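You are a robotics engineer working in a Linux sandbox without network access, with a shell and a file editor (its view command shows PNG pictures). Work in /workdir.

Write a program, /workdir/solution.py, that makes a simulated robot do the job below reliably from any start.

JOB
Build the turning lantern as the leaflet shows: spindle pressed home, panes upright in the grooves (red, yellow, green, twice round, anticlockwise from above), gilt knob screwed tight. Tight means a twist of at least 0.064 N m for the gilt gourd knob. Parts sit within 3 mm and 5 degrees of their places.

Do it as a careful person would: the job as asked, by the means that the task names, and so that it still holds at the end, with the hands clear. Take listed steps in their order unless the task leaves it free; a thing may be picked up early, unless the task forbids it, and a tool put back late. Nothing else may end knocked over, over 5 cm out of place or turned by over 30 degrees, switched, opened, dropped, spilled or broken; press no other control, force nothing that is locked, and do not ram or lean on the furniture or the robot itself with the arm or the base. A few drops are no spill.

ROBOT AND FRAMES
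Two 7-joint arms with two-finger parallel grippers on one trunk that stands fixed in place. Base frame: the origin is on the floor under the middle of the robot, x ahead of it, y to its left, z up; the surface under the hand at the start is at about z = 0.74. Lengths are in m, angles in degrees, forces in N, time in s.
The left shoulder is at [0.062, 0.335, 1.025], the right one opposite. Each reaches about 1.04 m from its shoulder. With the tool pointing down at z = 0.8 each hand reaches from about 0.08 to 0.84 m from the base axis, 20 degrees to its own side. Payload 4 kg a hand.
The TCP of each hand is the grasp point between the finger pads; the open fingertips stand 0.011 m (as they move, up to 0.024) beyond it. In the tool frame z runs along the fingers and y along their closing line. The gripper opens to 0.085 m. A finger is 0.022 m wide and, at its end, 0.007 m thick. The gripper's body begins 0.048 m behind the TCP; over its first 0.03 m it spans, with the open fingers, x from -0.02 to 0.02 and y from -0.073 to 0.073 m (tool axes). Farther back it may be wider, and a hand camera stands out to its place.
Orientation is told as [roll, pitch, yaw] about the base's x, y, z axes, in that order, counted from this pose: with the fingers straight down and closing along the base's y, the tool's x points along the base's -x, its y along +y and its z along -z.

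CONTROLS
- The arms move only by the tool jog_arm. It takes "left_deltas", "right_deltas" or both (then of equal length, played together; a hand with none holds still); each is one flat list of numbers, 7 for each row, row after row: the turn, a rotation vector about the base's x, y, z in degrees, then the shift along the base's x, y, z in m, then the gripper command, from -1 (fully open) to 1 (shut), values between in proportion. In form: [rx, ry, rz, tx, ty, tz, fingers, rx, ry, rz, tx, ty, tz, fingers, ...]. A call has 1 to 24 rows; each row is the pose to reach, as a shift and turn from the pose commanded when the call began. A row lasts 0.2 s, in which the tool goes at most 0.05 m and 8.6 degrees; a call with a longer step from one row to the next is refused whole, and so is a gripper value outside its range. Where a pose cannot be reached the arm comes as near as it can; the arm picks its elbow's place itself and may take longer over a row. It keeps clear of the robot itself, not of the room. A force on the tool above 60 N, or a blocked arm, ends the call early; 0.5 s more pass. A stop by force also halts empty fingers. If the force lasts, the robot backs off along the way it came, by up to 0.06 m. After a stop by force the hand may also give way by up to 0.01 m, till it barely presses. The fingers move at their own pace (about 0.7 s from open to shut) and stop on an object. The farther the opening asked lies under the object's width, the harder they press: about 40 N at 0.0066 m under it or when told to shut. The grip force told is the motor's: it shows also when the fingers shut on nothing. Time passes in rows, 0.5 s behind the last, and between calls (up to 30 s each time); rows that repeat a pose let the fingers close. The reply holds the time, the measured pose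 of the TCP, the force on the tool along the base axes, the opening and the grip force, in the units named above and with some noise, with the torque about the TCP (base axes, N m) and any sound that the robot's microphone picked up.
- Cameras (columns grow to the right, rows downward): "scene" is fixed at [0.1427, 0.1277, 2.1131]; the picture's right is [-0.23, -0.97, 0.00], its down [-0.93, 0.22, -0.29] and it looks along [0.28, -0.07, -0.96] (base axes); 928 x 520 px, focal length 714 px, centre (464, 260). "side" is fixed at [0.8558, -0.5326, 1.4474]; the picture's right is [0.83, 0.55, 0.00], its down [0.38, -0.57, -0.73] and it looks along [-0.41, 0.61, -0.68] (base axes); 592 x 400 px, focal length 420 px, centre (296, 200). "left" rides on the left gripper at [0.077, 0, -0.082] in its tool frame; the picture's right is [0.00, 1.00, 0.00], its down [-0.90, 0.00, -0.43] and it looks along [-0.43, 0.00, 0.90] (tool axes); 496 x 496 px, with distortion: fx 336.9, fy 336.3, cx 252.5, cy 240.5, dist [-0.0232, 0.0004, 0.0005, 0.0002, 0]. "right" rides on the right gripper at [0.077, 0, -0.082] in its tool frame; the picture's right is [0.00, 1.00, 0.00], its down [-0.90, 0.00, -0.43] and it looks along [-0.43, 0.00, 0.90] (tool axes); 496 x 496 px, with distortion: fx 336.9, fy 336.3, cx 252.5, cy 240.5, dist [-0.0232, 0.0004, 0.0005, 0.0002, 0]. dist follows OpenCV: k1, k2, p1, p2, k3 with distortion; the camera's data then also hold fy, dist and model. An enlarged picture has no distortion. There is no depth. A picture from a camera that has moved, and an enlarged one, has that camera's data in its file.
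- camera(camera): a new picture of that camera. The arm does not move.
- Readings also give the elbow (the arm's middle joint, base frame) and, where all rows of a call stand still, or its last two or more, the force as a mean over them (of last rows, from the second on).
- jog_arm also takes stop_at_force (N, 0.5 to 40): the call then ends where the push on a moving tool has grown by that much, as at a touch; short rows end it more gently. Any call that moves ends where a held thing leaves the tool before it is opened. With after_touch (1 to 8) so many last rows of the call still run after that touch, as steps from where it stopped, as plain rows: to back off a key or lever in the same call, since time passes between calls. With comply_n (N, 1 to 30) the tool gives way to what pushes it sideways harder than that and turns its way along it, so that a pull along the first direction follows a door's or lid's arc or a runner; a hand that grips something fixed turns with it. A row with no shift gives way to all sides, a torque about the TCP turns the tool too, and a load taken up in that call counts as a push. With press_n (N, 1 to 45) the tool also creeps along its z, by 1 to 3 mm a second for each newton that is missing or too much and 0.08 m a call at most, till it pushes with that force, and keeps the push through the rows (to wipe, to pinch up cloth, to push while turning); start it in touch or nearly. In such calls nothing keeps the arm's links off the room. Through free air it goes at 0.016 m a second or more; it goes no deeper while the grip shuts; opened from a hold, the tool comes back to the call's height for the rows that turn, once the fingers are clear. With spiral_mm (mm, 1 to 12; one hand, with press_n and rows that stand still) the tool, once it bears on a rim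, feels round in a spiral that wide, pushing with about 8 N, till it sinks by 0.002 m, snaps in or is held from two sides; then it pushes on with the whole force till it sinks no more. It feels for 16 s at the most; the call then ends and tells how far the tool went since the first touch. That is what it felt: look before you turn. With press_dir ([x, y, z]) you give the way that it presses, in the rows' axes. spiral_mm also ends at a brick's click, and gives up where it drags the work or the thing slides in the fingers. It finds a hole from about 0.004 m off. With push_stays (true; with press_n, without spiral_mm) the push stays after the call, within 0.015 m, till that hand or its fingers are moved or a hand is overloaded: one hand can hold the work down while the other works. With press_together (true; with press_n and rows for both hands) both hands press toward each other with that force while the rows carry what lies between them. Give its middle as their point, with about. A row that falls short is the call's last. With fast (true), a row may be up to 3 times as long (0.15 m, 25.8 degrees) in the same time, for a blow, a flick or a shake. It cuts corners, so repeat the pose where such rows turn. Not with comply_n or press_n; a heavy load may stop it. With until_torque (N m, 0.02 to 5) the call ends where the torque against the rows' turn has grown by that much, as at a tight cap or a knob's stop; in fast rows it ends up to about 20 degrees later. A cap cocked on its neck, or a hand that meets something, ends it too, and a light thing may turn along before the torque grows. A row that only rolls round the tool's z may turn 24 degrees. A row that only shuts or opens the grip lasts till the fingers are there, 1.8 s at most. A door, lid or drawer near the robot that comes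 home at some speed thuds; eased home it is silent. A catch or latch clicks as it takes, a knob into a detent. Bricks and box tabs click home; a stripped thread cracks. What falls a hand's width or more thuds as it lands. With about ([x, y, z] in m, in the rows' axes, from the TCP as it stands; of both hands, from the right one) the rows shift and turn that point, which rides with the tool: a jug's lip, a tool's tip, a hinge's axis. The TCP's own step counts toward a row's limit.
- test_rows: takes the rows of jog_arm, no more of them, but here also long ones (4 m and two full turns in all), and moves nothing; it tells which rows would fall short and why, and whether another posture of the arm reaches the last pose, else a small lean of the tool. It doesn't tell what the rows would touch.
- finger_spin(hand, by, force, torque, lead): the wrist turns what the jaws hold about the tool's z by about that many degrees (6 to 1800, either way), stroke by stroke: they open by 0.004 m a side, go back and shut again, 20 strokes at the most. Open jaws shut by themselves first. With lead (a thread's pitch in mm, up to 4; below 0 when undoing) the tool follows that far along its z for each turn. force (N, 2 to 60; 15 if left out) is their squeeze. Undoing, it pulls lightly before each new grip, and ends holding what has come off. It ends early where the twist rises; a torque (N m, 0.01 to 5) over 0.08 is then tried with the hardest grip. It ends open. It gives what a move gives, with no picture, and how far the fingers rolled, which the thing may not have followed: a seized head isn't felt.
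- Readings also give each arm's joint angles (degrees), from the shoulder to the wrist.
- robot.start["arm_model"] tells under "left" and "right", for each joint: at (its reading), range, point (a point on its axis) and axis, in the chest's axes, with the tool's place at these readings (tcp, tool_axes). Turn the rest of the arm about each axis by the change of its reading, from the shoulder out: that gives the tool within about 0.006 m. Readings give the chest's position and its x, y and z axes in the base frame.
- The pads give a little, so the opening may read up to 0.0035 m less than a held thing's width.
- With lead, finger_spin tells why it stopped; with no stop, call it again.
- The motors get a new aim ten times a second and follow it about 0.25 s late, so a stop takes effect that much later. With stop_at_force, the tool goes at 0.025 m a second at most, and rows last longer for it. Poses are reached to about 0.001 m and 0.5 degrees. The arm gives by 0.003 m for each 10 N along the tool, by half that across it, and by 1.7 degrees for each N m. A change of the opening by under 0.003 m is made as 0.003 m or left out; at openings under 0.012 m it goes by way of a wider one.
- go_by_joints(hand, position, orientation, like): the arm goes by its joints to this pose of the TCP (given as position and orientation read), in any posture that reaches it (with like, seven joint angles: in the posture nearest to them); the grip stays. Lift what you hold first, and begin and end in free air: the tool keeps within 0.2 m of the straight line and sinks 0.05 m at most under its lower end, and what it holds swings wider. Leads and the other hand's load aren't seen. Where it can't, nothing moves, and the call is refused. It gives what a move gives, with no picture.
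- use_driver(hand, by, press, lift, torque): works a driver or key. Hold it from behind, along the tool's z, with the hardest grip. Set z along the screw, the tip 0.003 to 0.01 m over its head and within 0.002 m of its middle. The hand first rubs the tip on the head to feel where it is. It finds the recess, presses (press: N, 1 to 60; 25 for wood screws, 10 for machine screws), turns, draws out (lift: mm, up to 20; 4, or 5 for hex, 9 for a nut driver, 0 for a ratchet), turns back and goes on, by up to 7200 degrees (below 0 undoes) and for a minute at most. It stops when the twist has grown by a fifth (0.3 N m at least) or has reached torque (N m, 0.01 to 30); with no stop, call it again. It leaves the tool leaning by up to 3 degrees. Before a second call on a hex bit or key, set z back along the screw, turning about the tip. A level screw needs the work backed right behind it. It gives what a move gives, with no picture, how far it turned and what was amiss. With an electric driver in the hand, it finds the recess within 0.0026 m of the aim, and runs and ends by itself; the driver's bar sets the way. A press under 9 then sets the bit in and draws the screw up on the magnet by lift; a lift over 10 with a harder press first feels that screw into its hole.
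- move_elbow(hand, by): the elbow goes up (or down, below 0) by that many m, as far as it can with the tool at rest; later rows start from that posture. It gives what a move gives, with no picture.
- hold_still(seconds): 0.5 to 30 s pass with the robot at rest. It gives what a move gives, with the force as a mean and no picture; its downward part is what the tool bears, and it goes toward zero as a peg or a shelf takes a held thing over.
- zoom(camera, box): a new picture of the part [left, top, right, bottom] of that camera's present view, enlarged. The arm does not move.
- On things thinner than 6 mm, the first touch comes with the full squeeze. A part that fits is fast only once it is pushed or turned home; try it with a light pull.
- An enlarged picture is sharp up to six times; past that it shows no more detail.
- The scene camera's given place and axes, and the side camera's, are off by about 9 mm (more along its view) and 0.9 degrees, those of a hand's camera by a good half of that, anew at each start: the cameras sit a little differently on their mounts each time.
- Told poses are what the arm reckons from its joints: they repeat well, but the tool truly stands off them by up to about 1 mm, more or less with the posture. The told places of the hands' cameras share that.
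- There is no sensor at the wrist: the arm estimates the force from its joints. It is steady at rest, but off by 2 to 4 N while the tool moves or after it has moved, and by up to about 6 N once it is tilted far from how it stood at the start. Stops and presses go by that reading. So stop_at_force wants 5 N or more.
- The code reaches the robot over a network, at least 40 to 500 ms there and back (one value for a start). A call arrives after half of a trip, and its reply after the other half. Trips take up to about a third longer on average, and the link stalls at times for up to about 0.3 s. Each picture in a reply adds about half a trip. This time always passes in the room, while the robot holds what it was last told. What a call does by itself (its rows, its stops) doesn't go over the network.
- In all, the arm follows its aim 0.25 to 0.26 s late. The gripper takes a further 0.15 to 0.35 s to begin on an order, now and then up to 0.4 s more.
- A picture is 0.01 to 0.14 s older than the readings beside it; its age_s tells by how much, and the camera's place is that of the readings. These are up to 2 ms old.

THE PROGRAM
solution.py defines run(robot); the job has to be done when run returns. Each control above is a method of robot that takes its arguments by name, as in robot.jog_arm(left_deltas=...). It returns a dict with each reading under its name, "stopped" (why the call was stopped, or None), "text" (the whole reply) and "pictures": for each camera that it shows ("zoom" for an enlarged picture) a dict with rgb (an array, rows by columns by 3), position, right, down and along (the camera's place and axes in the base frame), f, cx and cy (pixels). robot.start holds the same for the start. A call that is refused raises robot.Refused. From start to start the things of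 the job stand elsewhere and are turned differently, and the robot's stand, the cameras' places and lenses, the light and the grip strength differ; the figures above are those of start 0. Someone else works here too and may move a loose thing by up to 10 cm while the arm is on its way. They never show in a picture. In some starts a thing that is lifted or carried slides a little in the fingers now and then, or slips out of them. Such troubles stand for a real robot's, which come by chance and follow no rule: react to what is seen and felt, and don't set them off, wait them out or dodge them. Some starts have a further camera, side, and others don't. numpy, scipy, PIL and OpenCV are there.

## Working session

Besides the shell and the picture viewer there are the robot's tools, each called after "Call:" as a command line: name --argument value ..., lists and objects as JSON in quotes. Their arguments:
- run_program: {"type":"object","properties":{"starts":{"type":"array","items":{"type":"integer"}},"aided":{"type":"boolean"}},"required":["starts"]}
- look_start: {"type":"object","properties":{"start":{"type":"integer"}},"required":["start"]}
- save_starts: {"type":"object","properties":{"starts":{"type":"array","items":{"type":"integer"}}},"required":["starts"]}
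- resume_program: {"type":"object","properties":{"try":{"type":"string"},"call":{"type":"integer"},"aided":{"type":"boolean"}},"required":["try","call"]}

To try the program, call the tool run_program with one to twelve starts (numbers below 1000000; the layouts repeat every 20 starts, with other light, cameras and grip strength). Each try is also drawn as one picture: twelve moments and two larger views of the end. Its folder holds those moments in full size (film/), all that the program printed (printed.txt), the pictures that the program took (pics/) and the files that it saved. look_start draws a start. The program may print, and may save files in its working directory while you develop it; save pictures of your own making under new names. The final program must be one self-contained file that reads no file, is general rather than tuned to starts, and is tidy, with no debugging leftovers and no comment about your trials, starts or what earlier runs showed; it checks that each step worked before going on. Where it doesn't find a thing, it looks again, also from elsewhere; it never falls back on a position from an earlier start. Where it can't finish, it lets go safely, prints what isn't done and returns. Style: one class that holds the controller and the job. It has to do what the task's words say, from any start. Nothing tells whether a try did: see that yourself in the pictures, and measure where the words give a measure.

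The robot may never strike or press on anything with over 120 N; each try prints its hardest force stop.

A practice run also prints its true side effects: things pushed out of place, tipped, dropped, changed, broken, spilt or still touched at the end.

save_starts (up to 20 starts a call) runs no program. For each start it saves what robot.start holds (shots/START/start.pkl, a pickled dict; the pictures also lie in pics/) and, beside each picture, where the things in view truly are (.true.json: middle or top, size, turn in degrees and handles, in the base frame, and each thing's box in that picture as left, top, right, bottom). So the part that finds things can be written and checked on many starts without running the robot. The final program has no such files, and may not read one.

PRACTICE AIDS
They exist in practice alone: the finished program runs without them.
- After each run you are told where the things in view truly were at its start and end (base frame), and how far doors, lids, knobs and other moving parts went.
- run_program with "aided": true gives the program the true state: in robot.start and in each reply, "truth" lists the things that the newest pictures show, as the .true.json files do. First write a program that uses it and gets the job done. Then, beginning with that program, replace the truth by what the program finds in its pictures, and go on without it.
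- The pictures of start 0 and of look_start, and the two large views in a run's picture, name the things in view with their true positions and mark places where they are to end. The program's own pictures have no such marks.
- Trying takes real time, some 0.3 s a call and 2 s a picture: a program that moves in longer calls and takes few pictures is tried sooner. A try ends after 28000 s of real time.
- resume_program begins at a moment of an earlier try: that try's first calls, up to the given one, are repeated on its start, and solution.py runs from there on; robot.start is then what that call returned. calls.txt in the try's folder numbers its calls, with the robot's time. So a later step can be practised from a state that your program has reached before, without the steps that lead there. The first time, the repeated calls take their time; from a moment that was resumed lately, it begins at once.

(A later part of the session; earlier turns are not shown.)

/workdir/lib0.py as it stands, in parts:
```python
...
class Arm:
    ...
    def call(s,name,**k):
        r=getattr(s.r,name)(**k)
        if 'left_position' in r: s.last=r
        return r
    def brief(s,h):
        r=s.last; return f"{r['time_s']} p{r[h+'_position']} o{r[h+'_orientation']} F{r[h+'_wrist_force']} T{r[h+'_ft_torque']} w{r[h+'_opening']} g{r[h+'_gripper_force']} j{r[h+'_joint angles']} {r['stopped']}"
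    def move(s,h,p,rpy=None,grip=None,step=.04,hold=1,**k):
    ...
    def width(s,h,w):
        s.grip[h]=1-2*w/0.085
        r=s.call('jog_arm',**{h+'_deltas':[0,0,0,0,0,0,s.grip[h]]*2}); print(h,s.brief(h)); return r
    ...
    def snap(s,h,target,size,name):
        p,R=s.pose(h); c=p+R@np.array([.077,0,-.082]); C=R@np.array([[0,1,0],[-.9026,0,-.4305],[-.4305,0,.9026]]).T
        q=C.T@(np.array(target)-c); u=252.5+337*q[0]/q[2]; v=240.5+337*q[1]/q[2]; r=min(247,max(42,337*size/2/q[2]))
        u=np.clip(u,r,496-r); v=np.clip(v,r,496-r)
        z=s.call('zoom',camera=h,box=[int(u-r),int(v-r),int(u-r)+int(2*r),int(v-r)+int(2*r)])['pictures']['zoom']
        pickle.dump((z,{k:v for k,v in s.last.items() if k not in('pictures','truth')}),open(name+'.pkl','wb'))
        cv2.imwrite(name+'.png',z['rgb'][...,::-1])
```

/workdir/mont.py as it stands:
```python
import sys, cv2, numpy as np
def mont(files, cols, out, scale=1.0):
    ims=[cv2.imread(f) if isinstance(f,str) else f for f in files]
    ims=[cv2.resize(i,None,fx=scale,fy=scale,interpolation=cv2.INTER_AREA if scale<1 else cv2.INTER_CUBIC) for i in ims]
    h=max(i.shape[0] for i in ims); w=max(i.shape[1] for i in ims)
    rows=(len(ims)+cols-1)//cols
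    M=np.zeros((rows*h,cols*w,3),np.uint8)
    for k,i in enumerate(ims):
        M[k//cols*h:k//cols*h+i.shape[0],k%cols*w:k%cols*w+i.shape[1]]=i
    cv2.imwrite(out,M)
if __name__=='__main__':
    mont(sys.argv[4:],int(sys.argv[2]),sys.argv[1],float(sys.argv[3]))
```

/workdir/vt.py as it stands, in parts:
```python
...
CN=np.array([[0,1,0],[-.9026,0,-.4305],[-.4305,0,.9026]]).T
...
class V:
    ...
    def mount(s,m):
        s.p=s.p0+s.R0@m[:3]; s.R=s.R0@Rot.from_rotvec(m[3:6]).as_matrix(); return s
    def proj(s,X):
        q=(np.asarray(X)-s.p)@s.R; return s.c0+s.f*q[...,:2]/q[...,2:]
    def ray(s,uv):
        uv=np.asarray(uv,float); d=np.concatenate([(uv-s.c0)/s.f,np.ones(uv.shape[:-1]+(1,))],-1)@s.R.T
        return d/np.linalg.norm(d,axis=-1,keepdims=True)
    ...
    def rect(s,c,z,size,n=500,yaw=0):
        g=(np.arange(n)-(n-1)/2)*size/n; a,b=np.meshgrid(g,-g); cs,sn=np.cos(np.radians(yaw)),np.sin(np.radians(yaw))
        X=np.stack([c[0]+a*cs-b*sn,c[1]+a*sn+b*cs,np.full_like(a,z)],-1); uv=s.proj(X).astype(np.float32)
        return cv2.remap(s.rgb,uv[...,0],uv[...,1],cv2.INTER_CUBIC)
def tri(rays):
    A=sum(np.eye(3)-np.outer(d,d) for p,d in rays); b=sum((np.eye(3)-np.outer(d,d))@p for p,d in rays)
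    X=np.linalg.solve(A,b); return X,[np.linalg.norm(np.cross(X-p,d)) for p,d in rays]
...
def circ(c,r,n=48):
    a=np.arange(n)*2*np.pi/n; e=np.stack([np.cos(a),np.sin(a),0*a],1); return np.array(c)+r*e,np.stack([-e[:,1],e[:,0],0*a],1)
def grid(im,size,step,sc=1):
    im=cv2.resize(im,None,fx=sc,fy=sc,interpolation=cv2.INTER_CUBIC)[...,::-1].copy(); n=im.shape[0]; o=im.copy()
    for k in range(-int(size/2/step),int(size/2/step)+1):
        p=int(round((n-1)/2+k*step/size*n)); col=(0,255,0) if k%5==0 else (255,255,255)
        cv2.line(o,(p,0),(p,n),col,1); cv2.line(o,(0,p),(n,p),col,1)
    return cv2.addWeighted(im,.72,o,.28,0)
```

View /workdir/v/a.png

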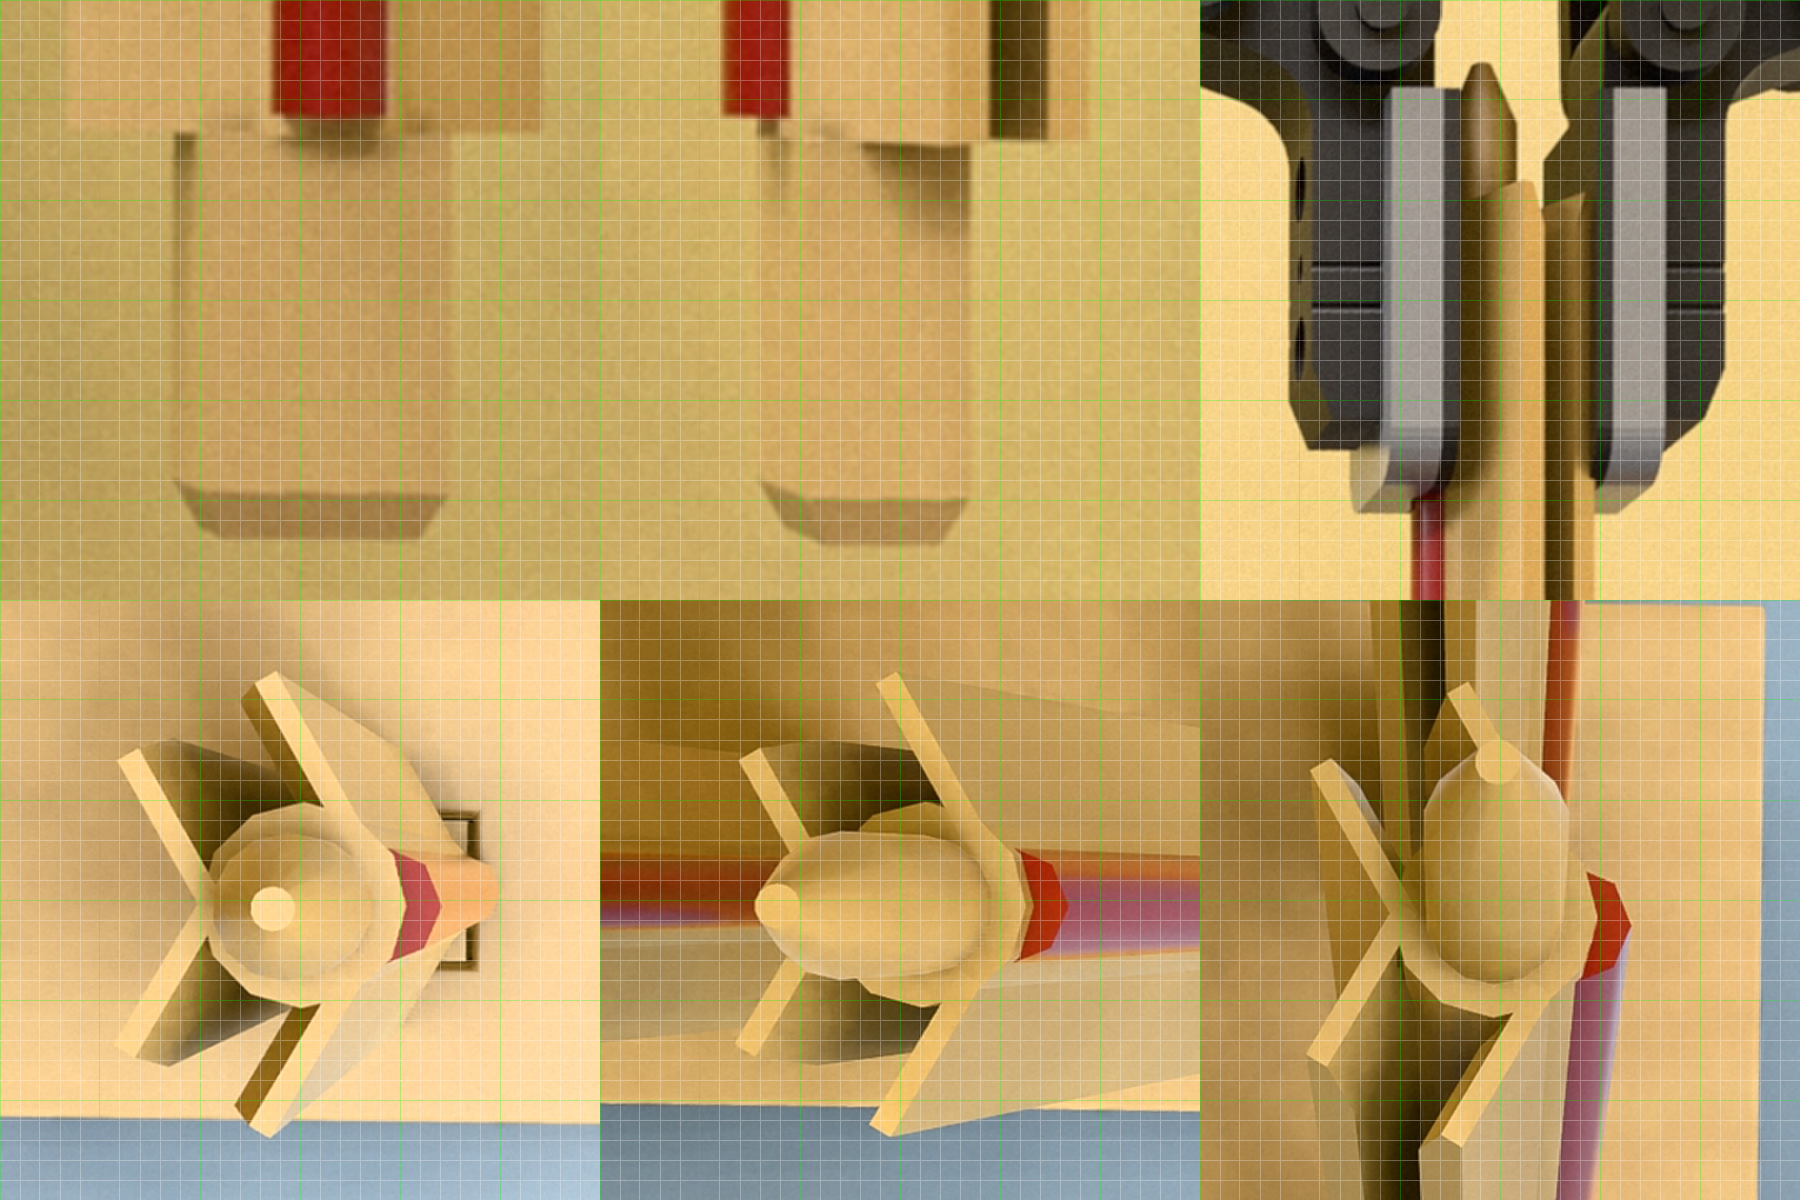

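```bash
cd /workdir; python3 - <<'E'
from vt import *
from mont import mont
mr=np.load('m0r_tcp.npy')[10:]
ml=np.load('m0_tcp.npy')[10:]
# fix yaw of left mount so that base yaw agrees
from scipy.spatial.transform import Rotation as Rot
zc=CN.T@[0,0,1.]; G=Rot.from_rotvec(np.array([0,0,np.radians(.42)])).as_matrix()
pc=np.array([.077,0,-.082])+CN@ml[:3]; Rc=CN@Rot.from_rotvec(ml[3:]).as_matrix(); pc=G@pc-[0,0,.001]; Rc=G@Rc
ml=np.r_[CN.T@(pc-[.077,0,-.082]),Rot.from_matrix(CN.T@Rc).as_rotvec()]; np.save('ml.npy',ml); np.save('mr.npy',mr)
R='runs/004_start0/'
def L(n,h): return V(R+n+'.pkl',h,'tcp').mount(mr if h=='right' else ml)
s=496/372
def T(n,h,pts,col):
    r=tri([(L(f'{n}{k}',h).p,L(f'{n}{k}',h).ray((np.array(p)-[372*col,372*k])*s)) for k,p in enumerate(pts) if p]); print(n,r[0]*1000,np.array(r[1])*1000); return r[0]
kt=T('knob','right',[(226,111),None,(233,968)],0)
tt=T('tea','right',[(546,216),(546,631),(550,931)],1)
T('tea','right',[(546,164),(547,537),(550,920)],1)
wt=T('wheel','right',[(922,212),(924,615),(925,930)],2)
T('wheel','right',[(922,168),(925,540),(925,921)],2)
st=T('spin','left',[(1737,303),(1681,643),(1635,939)],4)
T('spin','left',[(1728,144),(1681,479),(1632,849)],4)
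T('pane','right',[(1328,296),(1270,662),(1205,970)],3)
T('pane','right',[(1249,137),(1279,493),(1387,894)],3)
T('pane','right',[(1278,66),(1326,391),None],3)
def side(v,c,size,n=600):
    d=np.array(c)-v.p; ax=np.array([d[1],-d[0],0]); ax/=np.linalg.norm(ax)
    g=(np.arange(n)-(n-1)/2)*size/n; a,b=np.meshgrid(g,-g); X=np.array(c)+a[...,None]*np.array(ax)+b[...,None]*np.array([0,0,1.]); uv=v.proj(X).astype(np.float32)
    return cv2.remap(v.rgb,uv[...,0],uv[...,1],cv2.INTER_CUBIC)
ims=[grid(L('knob2','right').rect([kt[0]+.018,kt[1]],kt[2],.06,600),.06,.002),
 grid(side(L('spin1','left'),[st[0],st[1],.80],.12),.12,.002),
 grid(L('wheel2','right').rect(wt,wt[2],.06,600),.06,.002)]
R='runs/003_start0/'
ims+=[grid(L('roof0','left').rect([.3906,.3288],.746,.24,600),.24,.01),grid(L('roof1','left').rect([.3906,.3288],.746,.24,600),.24,.01),grid(L('hub3','left').rect([.3906,.3288],.783,.06,600),.06,.002)]
mont(ims,3,'v/a.png')
E
```

```text
knob [325.1673 -68.7522 753.6015] [0.1653 0.1653]
tea [291.8135  -8.641  775.2839] [0.2929 0.1777 0.1861]
tea [291.9024  -8.7507 757.4688] [0.4647 0.3272 0.159 ]
wheel [ 397.1233 -214.5681  796.0805] [0.2525 0.0911 0.2138]
wheel [ 397.3854 -214.9464  770.1144] [0.8568 0.453  0.5291]
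spin [613.8378 404.0872 840.7813] [0.29   0.3154 0.1938]
spin [613.6239 404.1112 780.9712] [0.6729 0.6052 0.2996]
pane [ 508.8479 -216.8631  851.055 ] [0.1424 0.2845 0.2085]
pane [ 538.5551 -271.4372  823.4343] [5.998  8.5829 9.7927]
pane [ 529.7617 -276.5067  763.0455] [0.5461 0.5461]
```

View /workdir/v/a.png

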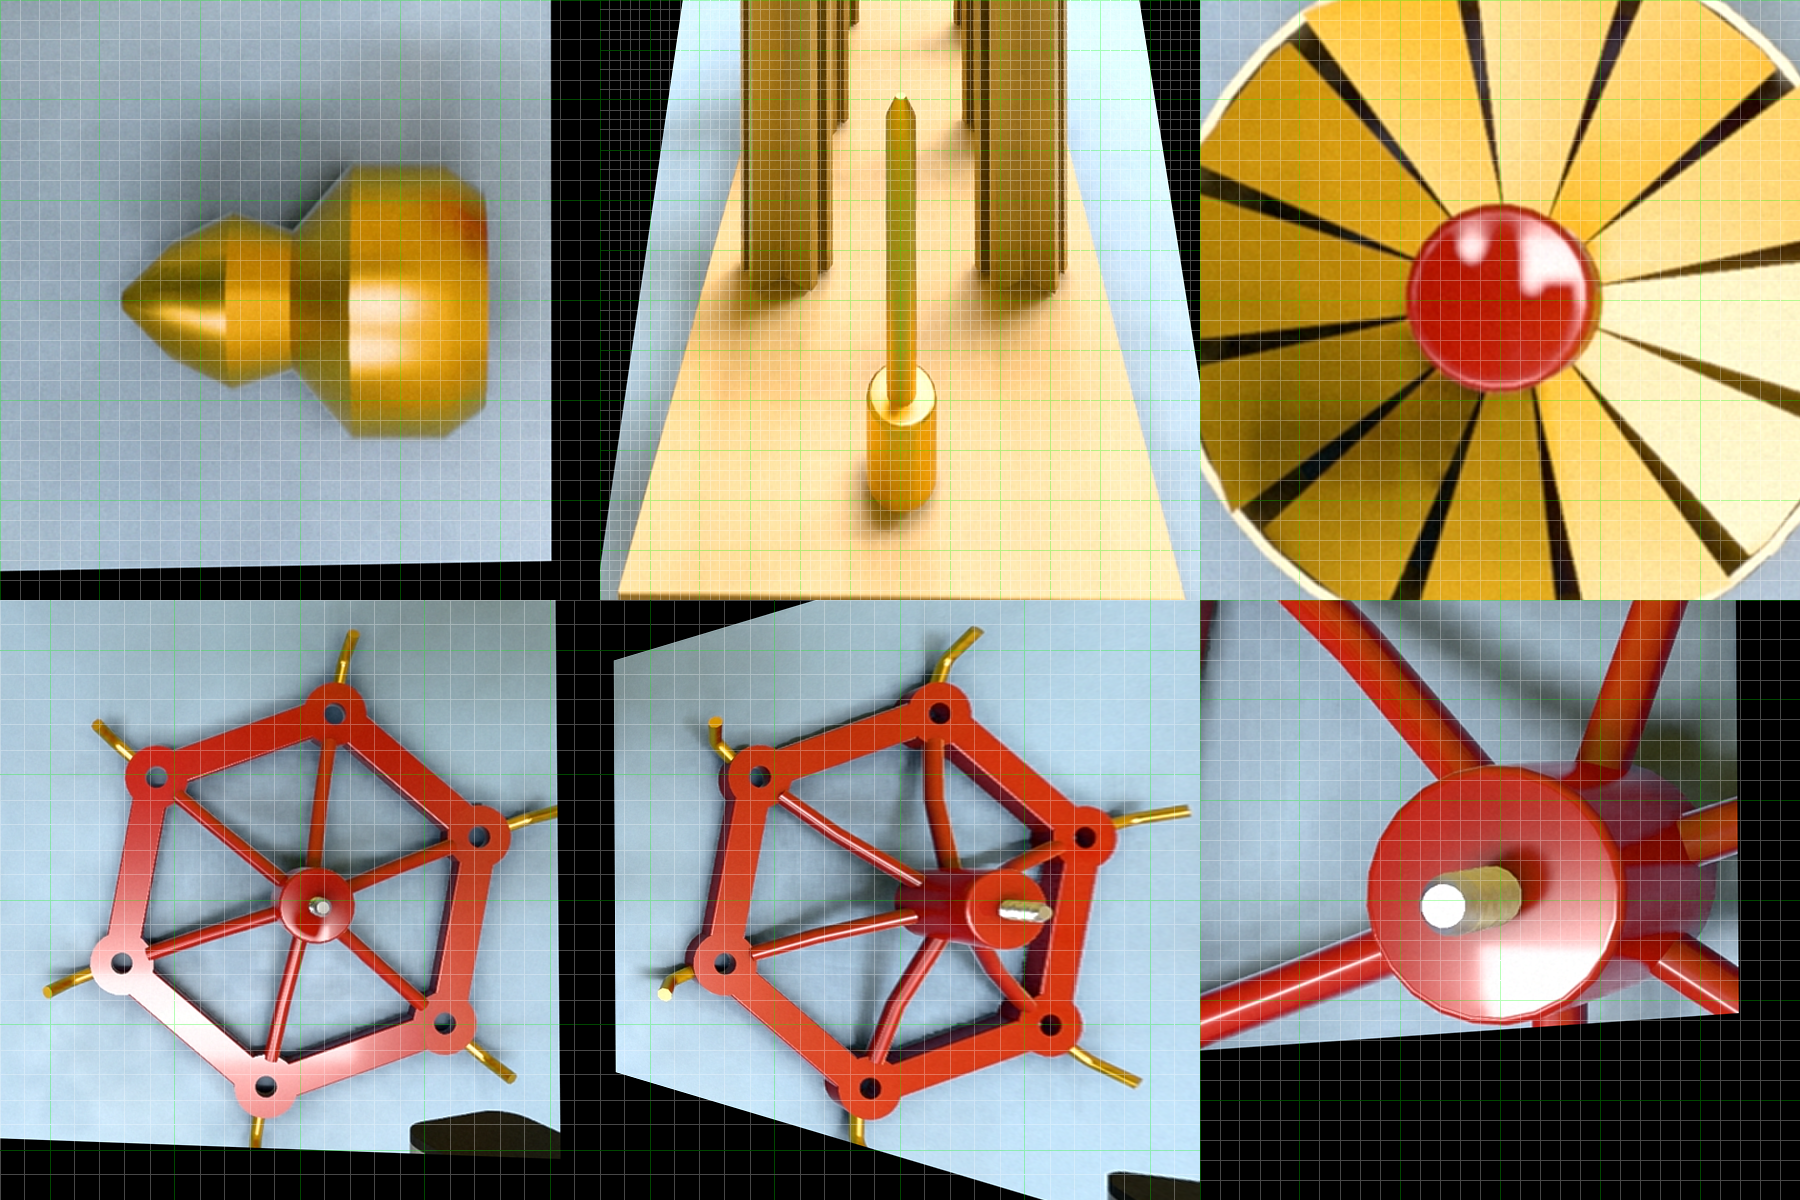

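```bash
cd /workdir; cat lib0.py > solution.py; cat >> solution.py <<'E'
def run(robot):
    a=Arm(robot); t=time.time()
    r=a.call('camera',camera='left'); print(list(r.keys()))
    r=a.call('zoom',camera='left',box=[0,0,496,496]); print(list(r.keys()),r['pictures']['zoom']['f'])
    # spindle
    a.move('left',[0.6138,.4041,.95],[0,0,90],grip=.4)
    a.move('left',[0.6138,.4041,.86],[0,0,90])
    a.snap('left',[.6138,.4041,.80],.1,'sp_pre')
    a.move('left',[0.6138,.4041,.85],[0,0,90]);a.move('left',[0.6138,.4041,.845],[0,0,90])
    a.width('left',0)
    a.move('left',[0.6138,.4041,.95],[0,0,90],step=.02)
    a.move('left',[0.6,.4,1.02],[0,0,90]); a.move('left',[0.5,.1,1.12],[0,0,180])
    a.snap('left',[.5,.1,1.06],.1,'sp_held')
    a.move('right',[0.5,-.2,1.02],[65,0,0]);a.move('right',[0.5,-.15,1.02],[90,0,0])
    a.snap('right',[.5,.1,1.07],.11,'sp_side');a.snap('right',[.5,.1,1.04],.05,'sp_foot')
    a.move('right',[0.5,-.3,1.02],[0,0,90])
    a.move('left',[0.6,.4,1.02],[0,0,90]);a.move('left',[0.6138,.4041,.88],[0,0,90]);a.move('left',[0.6138,.4041,.87],[0,0,90]);a.move('left',[0.6138,.4041,.845],[0,0,90],stop_at_force=6)
    a.width('left',0.03); a.move('left',[0.6138,.4041,.95],[0,0,90]); a.move('left',[0.5,.3,1.02],[0,0,0],grip=-1)
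    a.move('left',[0.5,.2,1.0],[-65,0,0]);a.move('left',[0.5,.15,0.96],[-105,0,0])
    # wheel
    a.move('right',[.3971,-.2146,.86],[0,0,180],grip=0);a.move('right',[.3971,-.2146,.81],[0,0,180]);a.move('right',[.3971,-.2146,.803],[0,0,180])
    a.width('right',0); a.move('right',[.3971,-.2146,.95],[0,0,180]); a.snap('right',[.3971,-.2146,.925],.12,'wh_held')
    a.move('right',[.5,-.12,1.1],[0,0,180]); a.snap('left',[.5,-.12,1.07],.11,'wh_side')
    a.move('right',[.5,-.10,1.08],[45,0,180]); a.snap('left',[.5,-.13,1.05],.16,'wh_s2')
    a.move('right',[.5,-.10,1.08],[-50,0,180]); a.snap('left',[.5,-.07,1.06],.11,'wh_under')
    a.move('right',[.3971,-.2146,.95],[0,0,180]);a.move('right',[.3971,-.2146,.81],[0,0,180]);a.move('right',[.3971,-.2146,.802],[0,0,180],stop_at_force=6)
    a.width('right',0.04); a.move('right',[.3971,-.2146,.95],[0,0,180])
    # pane
    P=[.5205,-.2465]
    a.move('right',P+[.9],[0,0,112],grip=.5); a.snap('right',P+[.82],.14,'pa_pre'); a.move('right',P+[.86],[0,0,112]);a.move('right',P+[.852],[0,0,112])
    a.width('right',0); a.move('right',P+[1.0],[0,0,112]); a.snap('right',P+[.95],.2,'pa_held')
    a.move('right',[.5,-.12,1.1],[0,0,180]); a.snap('left',[.5,-.12,1.05],.14,'pa_side'); a.snap('left',[.47,-.12,1.0],.03,'pa_c')
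    a.move('right',[.5,-.3,1.05],[0,0,180])
    # base
    a.move('left',[0.5,.2,1.0],[0,0,0]); a.move('left',[.4172,.0103,.9],[0,0,87],grip=.45);a.move('left',[.4172,.0103,.80],[0,0,87]);a.move('left',[.4172,.0103,.785],[0,0,87])
    a.width('left',0); a.move('left',[.4172,.0103,.79],[0,0,87]); a.call('hold_still',seconds=1); print(a.brief('left')); a.move('left',[.4172,.0103,.785],[0,0,87])
    a.move('left',[.50,.01,.785],[0,0,87],step=.01); a.width('left',0.025); a.move('left',[.50,.01,.95],[0,0,87])
E
```

```text
(no output)
```

Call:
run_program --starts '[0]'

```text
start 0: the program ran to its end; ended at 111 s after 65 calls; force stops 0; side effects: lantern pane0 is still touched; picture: runs/007_start0/film.png
truly, at the start (base frame, m): lantern base middle [0.482, 0.007, 0.758], turned -93.0 degrees; battery tea light middle [0.292, -0.008, 0.757], turned -157.0 degrees; battery tea light middle [0.408, 0.17, 0.757], turned 96.0 degrees; battery tea light middle [0.311, 0.118, 0.757], turned 123.0 degrees; paper carp wheel middle [0.397, -0.214, 0.768], turned 144.0 degrees; grooved lantern post middle [0.584, 0.356, 0.818], turned -90.0 degrees; grooved lantern post middle [0.583, 0.301, 0.818], turned -90.0 degrees; grooved lantern post middle [0.583, 0.246, 0.818], turned -90.0 degrees; grooved lantern post middle [0.644, 0.356, 0.818], turned -90.0 degrees; grooved lantern post middle [0.643, 0.301, 0.818], turned -90.0 degrees; grooved lantern post middle [0.643, 0.246, 0.818], turned -90.0 degrees; red lantern pane middle [0.52, -0.246, 0.798], turned -68.0 degrees; yellow lantern pane middle [0.556, -0.335, 0.798], turned -68.0 degrees; green lantern pane middle [0.571, -0.225, 0.798], turned -68.0 degrees; red lantern pane middle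 [0.607, -0.314, 0.798], turned -68.0 degrees; yellow lantern pane middle [0.622, -0.205, 0.798], turned -68.0 degrees
truly, at the end (base frame, m): lantern base middle [0.565, 0.007, 0.758], turned -93.0 degrees; battery tea light middle [0.292, -0.008, 0.757], turned -157.0 degrees; battery tea light middle [0.408, 0.17, 0.757], turned 96.0 degrees; battery tea light middle [0.311, 0.118, 0.757], turned 123.0 degrees; paper carp wheel middle [0.398, -0.214, 0.768], turned 144.0 degrees; grooved lantern post middle [0.583, 0.356, 0.818], turned -90.0 degrees; grooved lantern post middle [0.583, 0.301, 0.818], turned -90.0 degrees; grooved lantern post middle [0.583, 0.246, 0.818], turned -90.0 degrees; grooved lantern post middle [0.643, 0.356, 0.818], turned -90.0 degrees; grooved lantern post middle [0.643, 0.301, 0.818], turned -90.0 degrees; grooved lantern post middle [0.643, 0.246, 0.818], turned -90.0 degrees; red lantern pane middle [0.501, -0.299, 0.996], turned 0.0 degrees; yellow lantern pane middle [0.557, -0.334, 0.798], turned -68.0 degrees; green lantern pane middle [0.571, -0.226, 0.798], turned -68.0 degrees; red lantern pane middle [0.608, -0.314, 0.798], turned -68.0 degrees; yellow lantern pane middle [0.624, -0.204, 0.798], turned -68.0 degrees
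2465, 0.8523] o[0.1, 0.0, 112.0] F[0.2, -0.7, 0.2] T[0.09, 0.09, 0.1] w0.0212 g0.1 j[19.2, 34.4, 13.7, 98.4, -10.3, 48.6, -69.0] None
right 80.8 p[0.5206, -0.2462, 0.8522] o[0.1, 0.0, 111.6] F[-0.9, -0.9, 0.1] T[0.09, -0.17, -0.01] w0.0029 g34.1 j[19.3, 34.4, 13.8, 98.4, -10.4, 48.6, -69.4] None
right 82.7 p[0.5208, -0.2471, 1.0007] o[-0.1, 0.1, 112.1] F[-0.6, -0.1, -0.6] T[0.17, -0.24, 0.08] w0.0029 g34.1 j[20.8, 24.0, 16.0, 85.1, -6.7, 71.8, -72.0] None
right 85.9 p[0.4997, -0.1194, 1.0994] o[0.1, 0.0, -179.9] F[0.9, -0.3, -1.4] T[0.12, -0.05, 0.15] w0.0029 g34.7 j[25.4, 24.4, -0.3, 65.4, 0.3, 90.2, -25.5] None
right 89.2 p[0.5003, -0.2997, 1.0499] o[0.1, 0.0, -180.0] F[0.0, -0.4, 0.5] T[0.07, 0.18, 0.02] w0.0029 g34.4 j[6.4, 18.4, 3.6, 83.4, -1.0, 78.2, -2.8] None
left 92.9 p[0.5005, 0.1999, 0.9997] o[0.0, -0.1, 0.0] F[1.3, -0.2, -1.2] T[0.04, 0.21, 0.0] w0.0851 g0.1 j[-23.0, 41.4, -73.3, 85.1, 39.7, 82.8, 128.9] None
left 96.2 p[0.417, 0.0103, 0.8998] o[-0.2, -0.2, 87.3] F[0.4, -0.3, -0.9] T[0.21, 0.19, 0.0] w0.0232 g0.1 j[16.3, 38.2, -41.9, 91.6, 28.4, 61.3, 26.7] None
left 97.8 p[0.4162, 0.0107, 0.8001] o[0.1, 0.2, 86.7] F[0.7, -0.9, 0.5] T[0.15, 0.27, 0.1] w0.0232 g0.1 j[18.7, 46.7, -37.2, 97.8, 36.0, 48.0, 21.2] None
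left 98.9 p[0.4177, 0.0098, 0.7844] o[-0.1, -0.3, 87.2] F[0.9, -1.1, -0.2] T[0.3, 0.33, 0.04] w0.0232 g0.0 j[19.9, 48.2, -35.7, 97.8, 37.1, 46.6, 19.8] None
left 100.4 p[0.4175, 0.01, 0.7845] o[0.0, -0.2, 87.1] F[0.0, -1.4, 0.3] T[0.64, 0.31, 0.06] w0.0101 g39.4 j[19.8, 48.2, -35.7, 97.9, 37.1, 46.5, 19.9] None
left 101.6 p[0.4175, 0.0102, 0.7891] o[0.4, -0.2, 87.0] F[0.8, 0.1, -5.4] T[-0.01, 0.55, 0.0] w0.0101 g39.7 j[19.4, 48.0, -36.3, 97.3, 36.4, 47.6, 20.7] None
103.3 p[0.4172, 0.0102, 0.7887] o[0.4, -0.1, 86.9] F[1.3, 0.1, -5.1] T[0.05, 0.6, 0.04] w0.0101 g40.1 j[19.3, 48.0, -36.3, 97.5, 36.5, 47.4, 20.8] None
left 104.4 p[0.4174, 0.0103, 0.7853] o[-0.1, 0.1, 86.9] F[1.3, -0.2, -5.3] T[0.14, 0.55, -0.03] w0.0101 g39.5 j[19.6, 48.0, -35.8, 98.1, 37.1, 46.2, 20.2] None
left 107.1 p[0.4999, 0.0103, 0.7861] o[-0.5, 0.2, 86.9] F[0.3, 0.3, -4.1] T[0.02, 0.4, 0.0] w0.0101 g40.0 j[16.4, 53.5, -36.0, 84.3, 36.2, 53.5, 30.2] None
left 108.6 p[0.4999, 0.0104, 0.7862] o[-0.5, 0.2, 86.9] F[1.6, 0.5, 0.3] T[-0.02, 0.34, -0.02] w0.0256 g0.0 j[16.3, 53.5, -36.0, 84.3, 36.2, 53.5, 30.2] None
left 110.5 p[0.5002, 0.0093, 0.9513] o[0.0, -0.2, 87.3] F[1.1, 0.0, -0.8] T[0.13, 0.22, -0.04] w0.0256 g0.1 j[14.7, 42.8, -42.3, 72.0, 28.4, 75.6, 36.5] None
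```

```bash
cd /workdir; R=runs/007_start0; head -3 $R/printed.txt | cut -c1-400; grep -E "g[1-4][0-9]\." $R/printed.txt | cut -c1-130 | head -12; python3 mont.py v/a.png 4 0.9 $R/sp_{pre,held,side,foot}.png $R/wh_{held,side,s2,under}.png $R/pa_{pre,held,side,c}.png
```

```text
['stopped', 'text', 'taken', 'pictures']
['stopped', 'text', '0.97 times; it has an f, cx and cy of its own', 'pictures'] 327.2
left 4.1 p[0.6137, 0.405, 0.9498] o[-0.2, 0.1, 90.1] F[0.9, -0.7, 0.1] T[0.19, 0.16, -0.09] w0.0256 g0.0 j[-5.1, 37.9, 5.2, 70.3, -3.5, 71.8, 100.2] None
left 9.8 p[0.6135, 0.4045, 0.8444] o[0.1, -0.1, 90.0] F[1.3, 0.4, 0.2] T[0.0, 0.23, 0.01] w0.0059 g38.2 j[-5.5, 44.5, 4.1, 78.5, -
left 11.9 p[0.6133, 0.4034, 0.9502] o[0.0, 0.3, 89.9] F[1.8, -0.4, -0.8] T[0.11, 0.25, 0.02] w0.0059 g37.6 j[-5.3, 38.0, 4.9, 69.9
left 13.2 p[0.6, 0.4005, 1.0202] o[-0.2, -0.2, 89.9] F[1.2, 0.1, -1.0] T[0.01, 0.22, -0.02] w0.0059 g37.9 j[-5.0, 33.4, 4.7, 65.0,
left 16.8 p[0.5004, 0.0999, 1.1201] o[0.1, 0.3, -179.8] F[2.1, 0.4, -0.6] T[0.05, 0.27, -0.06] w0.0059 g37.7 j[38.0, 25.9, 19.3, 6
left 30.1 p[0.6, 0.4002, 1.0199] o[0.1, -0.2, 90.0] F[0.7, 0.6, -0.7] T[-0.13, 0.07, -0.1] w0.0059 g38.1 j[-4.8, 33.7, 4.9, 64.7, 
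left 31.8 p[0.6139, 0.4041, 0.8801] o[-0.2, 0.0, 90.1] F[0.7, -0.7, -0.7] T[0.1, 0.03, -0.06] w0.0059 g38.1 j[-4.9, 41.8, 5.1, 76.
left 32.9 p[0.6141, 0.4041, 0.8697] o[-0.2, 0.0, 90.1] F[0.8, -0.2, -0.1] T[0.06, 0.04, 0.03] w0.0059 g38.5 j[-5.0, 42.5, 5.0, 77.
left 34.8 p[0.6133, 0.4041, 0.8449] o[0.3, -0.2, 89.6] F[0.7, 0.4, 0.7] T[-0.02, 0.01, 0.01] w0.0059 g37.7 j[-5.1, 44.5, 4.6, 78.3
right 54.0 p[0.3968, -0.2148, 0.8031] o[-0.1, 0.1, -179.8] F[0.1, -1.2, -0.3] T[0.21, -0.1, 0.09] w0.0193 g39.4 j[12.6, 30.2, -8.1
right 55.8 p[0.3973, -0.214, 0.9504] o[0.2, -0.1, -179.9] F[0.1, -0.5, -0.9] T[0.27, -0.09, 0.03] w0.0193 g39.5 j[9.7, 13.8, -11.2
right 58.2 p[0.4993, -0.1201, 1.0997] o[0.1, 0.0, 179.7] F[0.3, -1.6, -0.6] T[0.2, 0.09, 0.1] w0.0193 g39.9 j[18.7, 24.9, -11.6, 6
right 60.8 p[0.5002, -0.1, 1.0797] o[44.9, 0.0, -179.8] F[1.0, -0.3, -0.2] T[-0.01, 0.03, 0.01] w0.0193 g39.5 j[49.2, 48.2, 10.9, 
```

View /workdir/v/a.png

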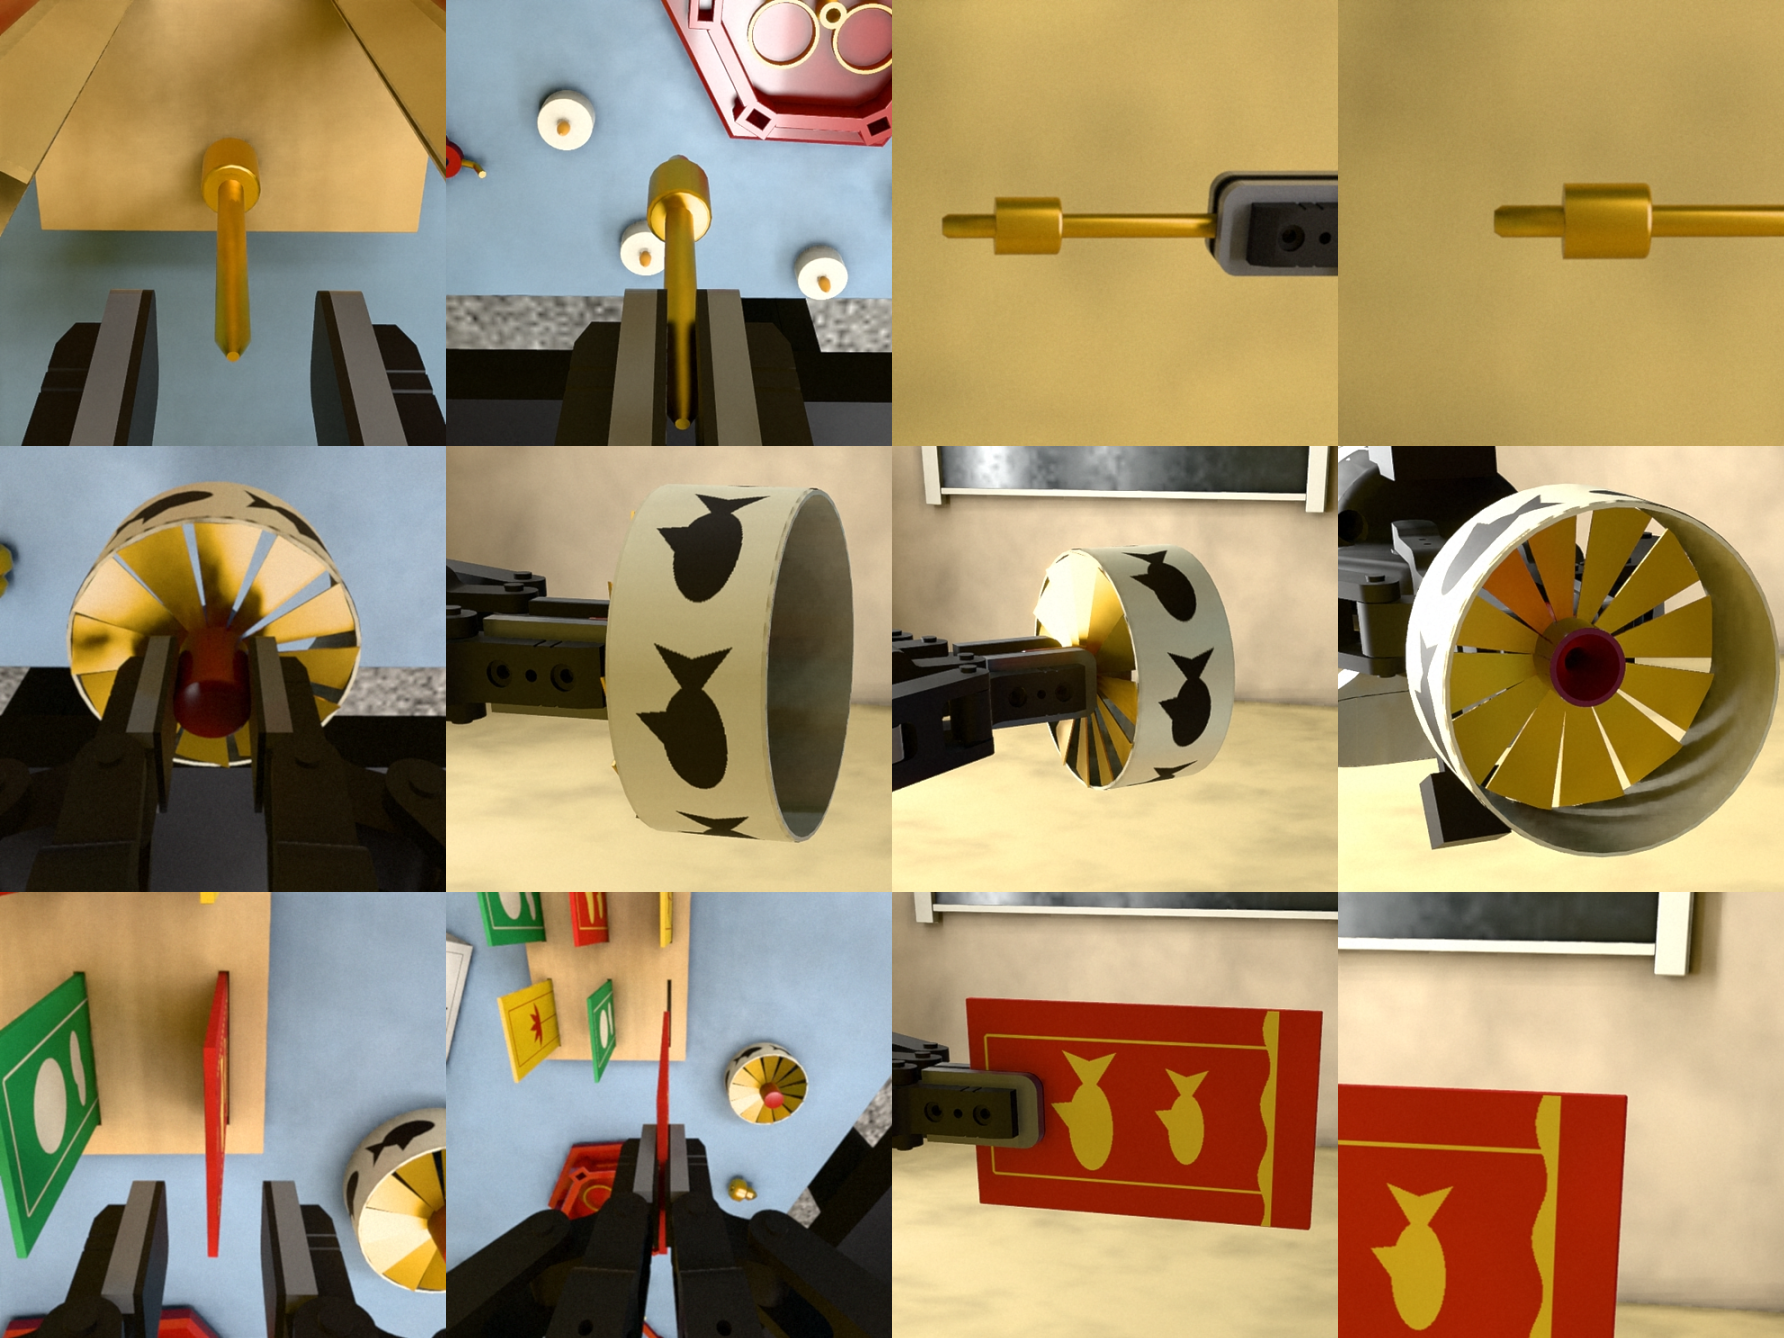

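```bash
cd /workdir; cat >> vt.py <<'E'
def LD(run,n,h): return V(f'runs/{run}_start0/{n}.pkl',h,'tcp').mount(np.load('mr.npy' if h=='right' else 'ml.npy'))
def grads(v):
    a=cv2.GaussianBlur(v.rgb.astype(np.float32),(0,0),.7); v.gx=cv2.Sobel(a,-1,1,0)/8; v.gy=cv2.Sobel(a,-1,0,1)/8
def hough(vs,fn,A,Z,top=8):
    from scipy.ndimage import maximum_filter
    S=np.zeros((len(A),len(Z)))
    for v in vs:
        if not hasattr(v,'gx'): grads(v)
        PT=[[fn(a,z) for z in Z] for a in A]; P=np.array([[x[0] for x in r] for r in PT]); T=np.array([[x[1] for x in r] for r in PT])
        uv=v.proj(P); t=v.proj(P+1e-4*T)-uv; t/=np.linalg.norm(t,axis=-1,keepdims=True)
        g=sum((map_coordinates(v.gx[...,c],[uv[...,1],uv[...,0]],order=1)*-t[...,1]+map_coordinates(v.gy[...,c],[uv[...,1],uv[...,0]],order=1)*t[...,0])**2 for c in range(3))**.5
        S+=(g/(g+15)).mean(-1)/len(vs)
    pk=np.argwhere((S==maximum_filter(S,7))); pk=sorted(pk,key=lambda p:-S[tuple(p)])[:top]
    return ' '.join(f'({A[i]:.1f},{Z[j]:.1f}:{S[i,j]:.2f})' for i,j in pk)
def lines(c,yaw,angs,span,swap=False):
    s=np.array(span,float)
    def fn(a,z):
        P=[];T=[]
        for q in np.radians(np.array(angs)+yaw):
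            e=np.array([np.cos(q),np.sin(q),0]); t=np.array([-e[1],e[0],0])
            if swap:
                for sg in(1,-1): P.append(s[:,None]*e+sg*a*t); T.append(np.tile(e,(len(s),1)))
            else: P.append(a*e+s[:,None]*t); T.append(np.tile(t,(len(s),1)))
        return np.vstack(P)/1000+[c[0],c[1],.74+z/1000],np.vstack(T)
    return fn
def circles(cs):
    def fn(a,z):
        r=[circ([c[0],c[1],.74+z/1000],a/1000,24) for c in cs]; return np.vstack([x[0] for x in r]),np.vstack([x[1] for x in r])
    return fn
E
python3 - <<'E'
from vt import *
vs=[LD('003',f'base{k}','left') for k in range(7)]; c=(.4824,.0069); yaw=-2.93
ar=np.arange; six=list(range(0,360,60)); six2=[a+30 for a in six]
print('plate',hough(vs,lines(c,yaw,six,np.linspace(-35,35,7)),ar(80,92,.2),ar(-1,15,.4)))
print('wall',hough(vs,lines(c,yaw,six,np.linspace(-20,20,5)),ar(57,73,.2),ar(30,38,.4),4))
print('wallfoot',hough(vs,lines(c,yaw,six,np.linspace(-20,20,5)),ar(57,73,.2),ar(8,16,.4),4))
print('block r',hough(vs,lines(c,yaw,six2,np.linspace(-4,4,3)),ar(63,87,.2),ar(33,39,.3),5))
print('block t',hough(vs,lines(c,yaw,six2,np.linspace(75,79,3),True),ar(4,14,.2),ar(33,39,.3),3))
vs=[LD('003',f'roof{k}','left') for k in range(4)]+[LD('003',f'hub{k}','left') for k in range(4)]
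best=[]
H=vs[0].onz
from scipy.optimize import minimize
c=(.3906,.3288)
for yaw in (19.2,19.5,19.8):
  cs=[(c[0]+.075*np.cos(np.radians(yaw+a)),c[1]+.075*np.sin(np.radians(yaw+a))) for a in six]
  print(yaw,'holes',hough(vs[:4],circles(cs),ar(3,15,.2),ar(-1,10,.4),4))
print('bars',hough(vs[:4],lines(c,19.5,six2,np.linspace(-20,20,5)),ar(57,73,.2),ar(-1,10,.4),4))
print('hub',hough(vs,circles([c]),ar(1.5,15,.2),ar(38,56,.4),5))
vs=[LD('004',f'wheel{k}','right') for k in range(3)]
print('wheel',hough(vs,circles([(.3971,-.2146)]),ar(37,42,.2),ar(-1,38,.4),5),hough(vs,circles([(.3971,-.2146)]),ar(7,11,.2),ar(52,59,.4),3))
vs=[LD('004',f'tea{k}','right') for k in range(3)]
print('tea',hough(vs,circles([(.2918,-.0086)]),ar(16,20,.1),ar(-2,20,.2),3))
vs=[LD('004',f'spin{k}','left') for k in range(3)]
print('spin',hough(vs,circles([(.6137,.4041)]),ar(5,9,.2),ar(18,45,.3),4))
from mont import mont
def side(v,c,size,n=600):
    d=np.array(c)-v.p; ax=np.array([d[1],-d[0],0]); ax/=np.linalg.norm(ax)
    g=(np.arange(n)-(n-1)/2)*size/n; a,b=np.meshgrid(g,-g); X=np.array(c)+a[...,None]*np.array(ax)+b[...,None]*np.array([0,0,1.]); uv=v.proj(X).astype(np.float32)
    return cv2.remap(v.rgb,uv[...,0],uv[...,1],cv2.INTER_CUBIC)
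v=LD('007','sp_foot','right'); print(v.r['left_position'])
mont([grid(side(v,[.5004,.0999,1.045],.06),.06,.002),grid(LD('003','posts2','left').rect([.6137,.2994],.762,.3,600),.3,.01),grid(LD('007','pa_held','right').rect([.589,-.27],.762,.3,600,22),.3,.01)],3,'v/a.png')
E
```

```text
plate (88.6,11.4:0.67) (85.4,14.6:0.47) (90.6,1.0:0.45) (88.2,1.0:0.37) (85.0,4.2:0.31) (80.0,11.0:0.27) (81.6,-1.0:0.25) (84.4,-1.0:0.24)
wall (60.6,35.6:0.71) (69.8,35.2:0.60) (72.6,37.6:0.25) (59.2,30.0:0.24)
wallfoot (57.4,14.8:0.33) (72.4,13.6:0.30) (59.8,8.0:0.28) (68.4,10.0:0.27)
block r (79.8,35.4:0.77) (71.0,36.0:0.73) (66.0,35.4:0.72) (84.8,35.7:0.59) (86.8,38.4:0.20)
block t (6.2,35.7:0.75) (11.4,35.7:0.62)
19.2 holes (4.2,8.6:0.70) (12.6,8.2:0.46)
19.5 holes (4.2,8.6:0.73) (12.6,8.2:0.47)
19.8 holes (4.2,8.6:0.71) (12.6,8.2:0.46)
bars (59.6,7.4:0.73) (72.8,7.4:0.72) (59.0,1.0:0.57)
hub (2.3,54.4:0.59) (12.7,44.4:0.57) (2.9,44.8:0.54) (1.5,41.2:0.41) (5.1,38.0:0.26)
wheel (38.8,36.2:0.71) (41.2,26.2:0.45) (41.8,19.8:0.31) (41.4,15.0:0.27) (40.2,1.0:0.27) (9.4,56.8:0.65)
tea (17.8,18.4:0.59) (18.0,1.8:0.34) (18.0,10.8:0.24)
spin (6.6,41.7:0.57) (7.2,26.1:0.41) (7.2,33.6:0.30) (5.0,32.4:0.23)
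[0.5005, 0.0999, 1.1202]
```

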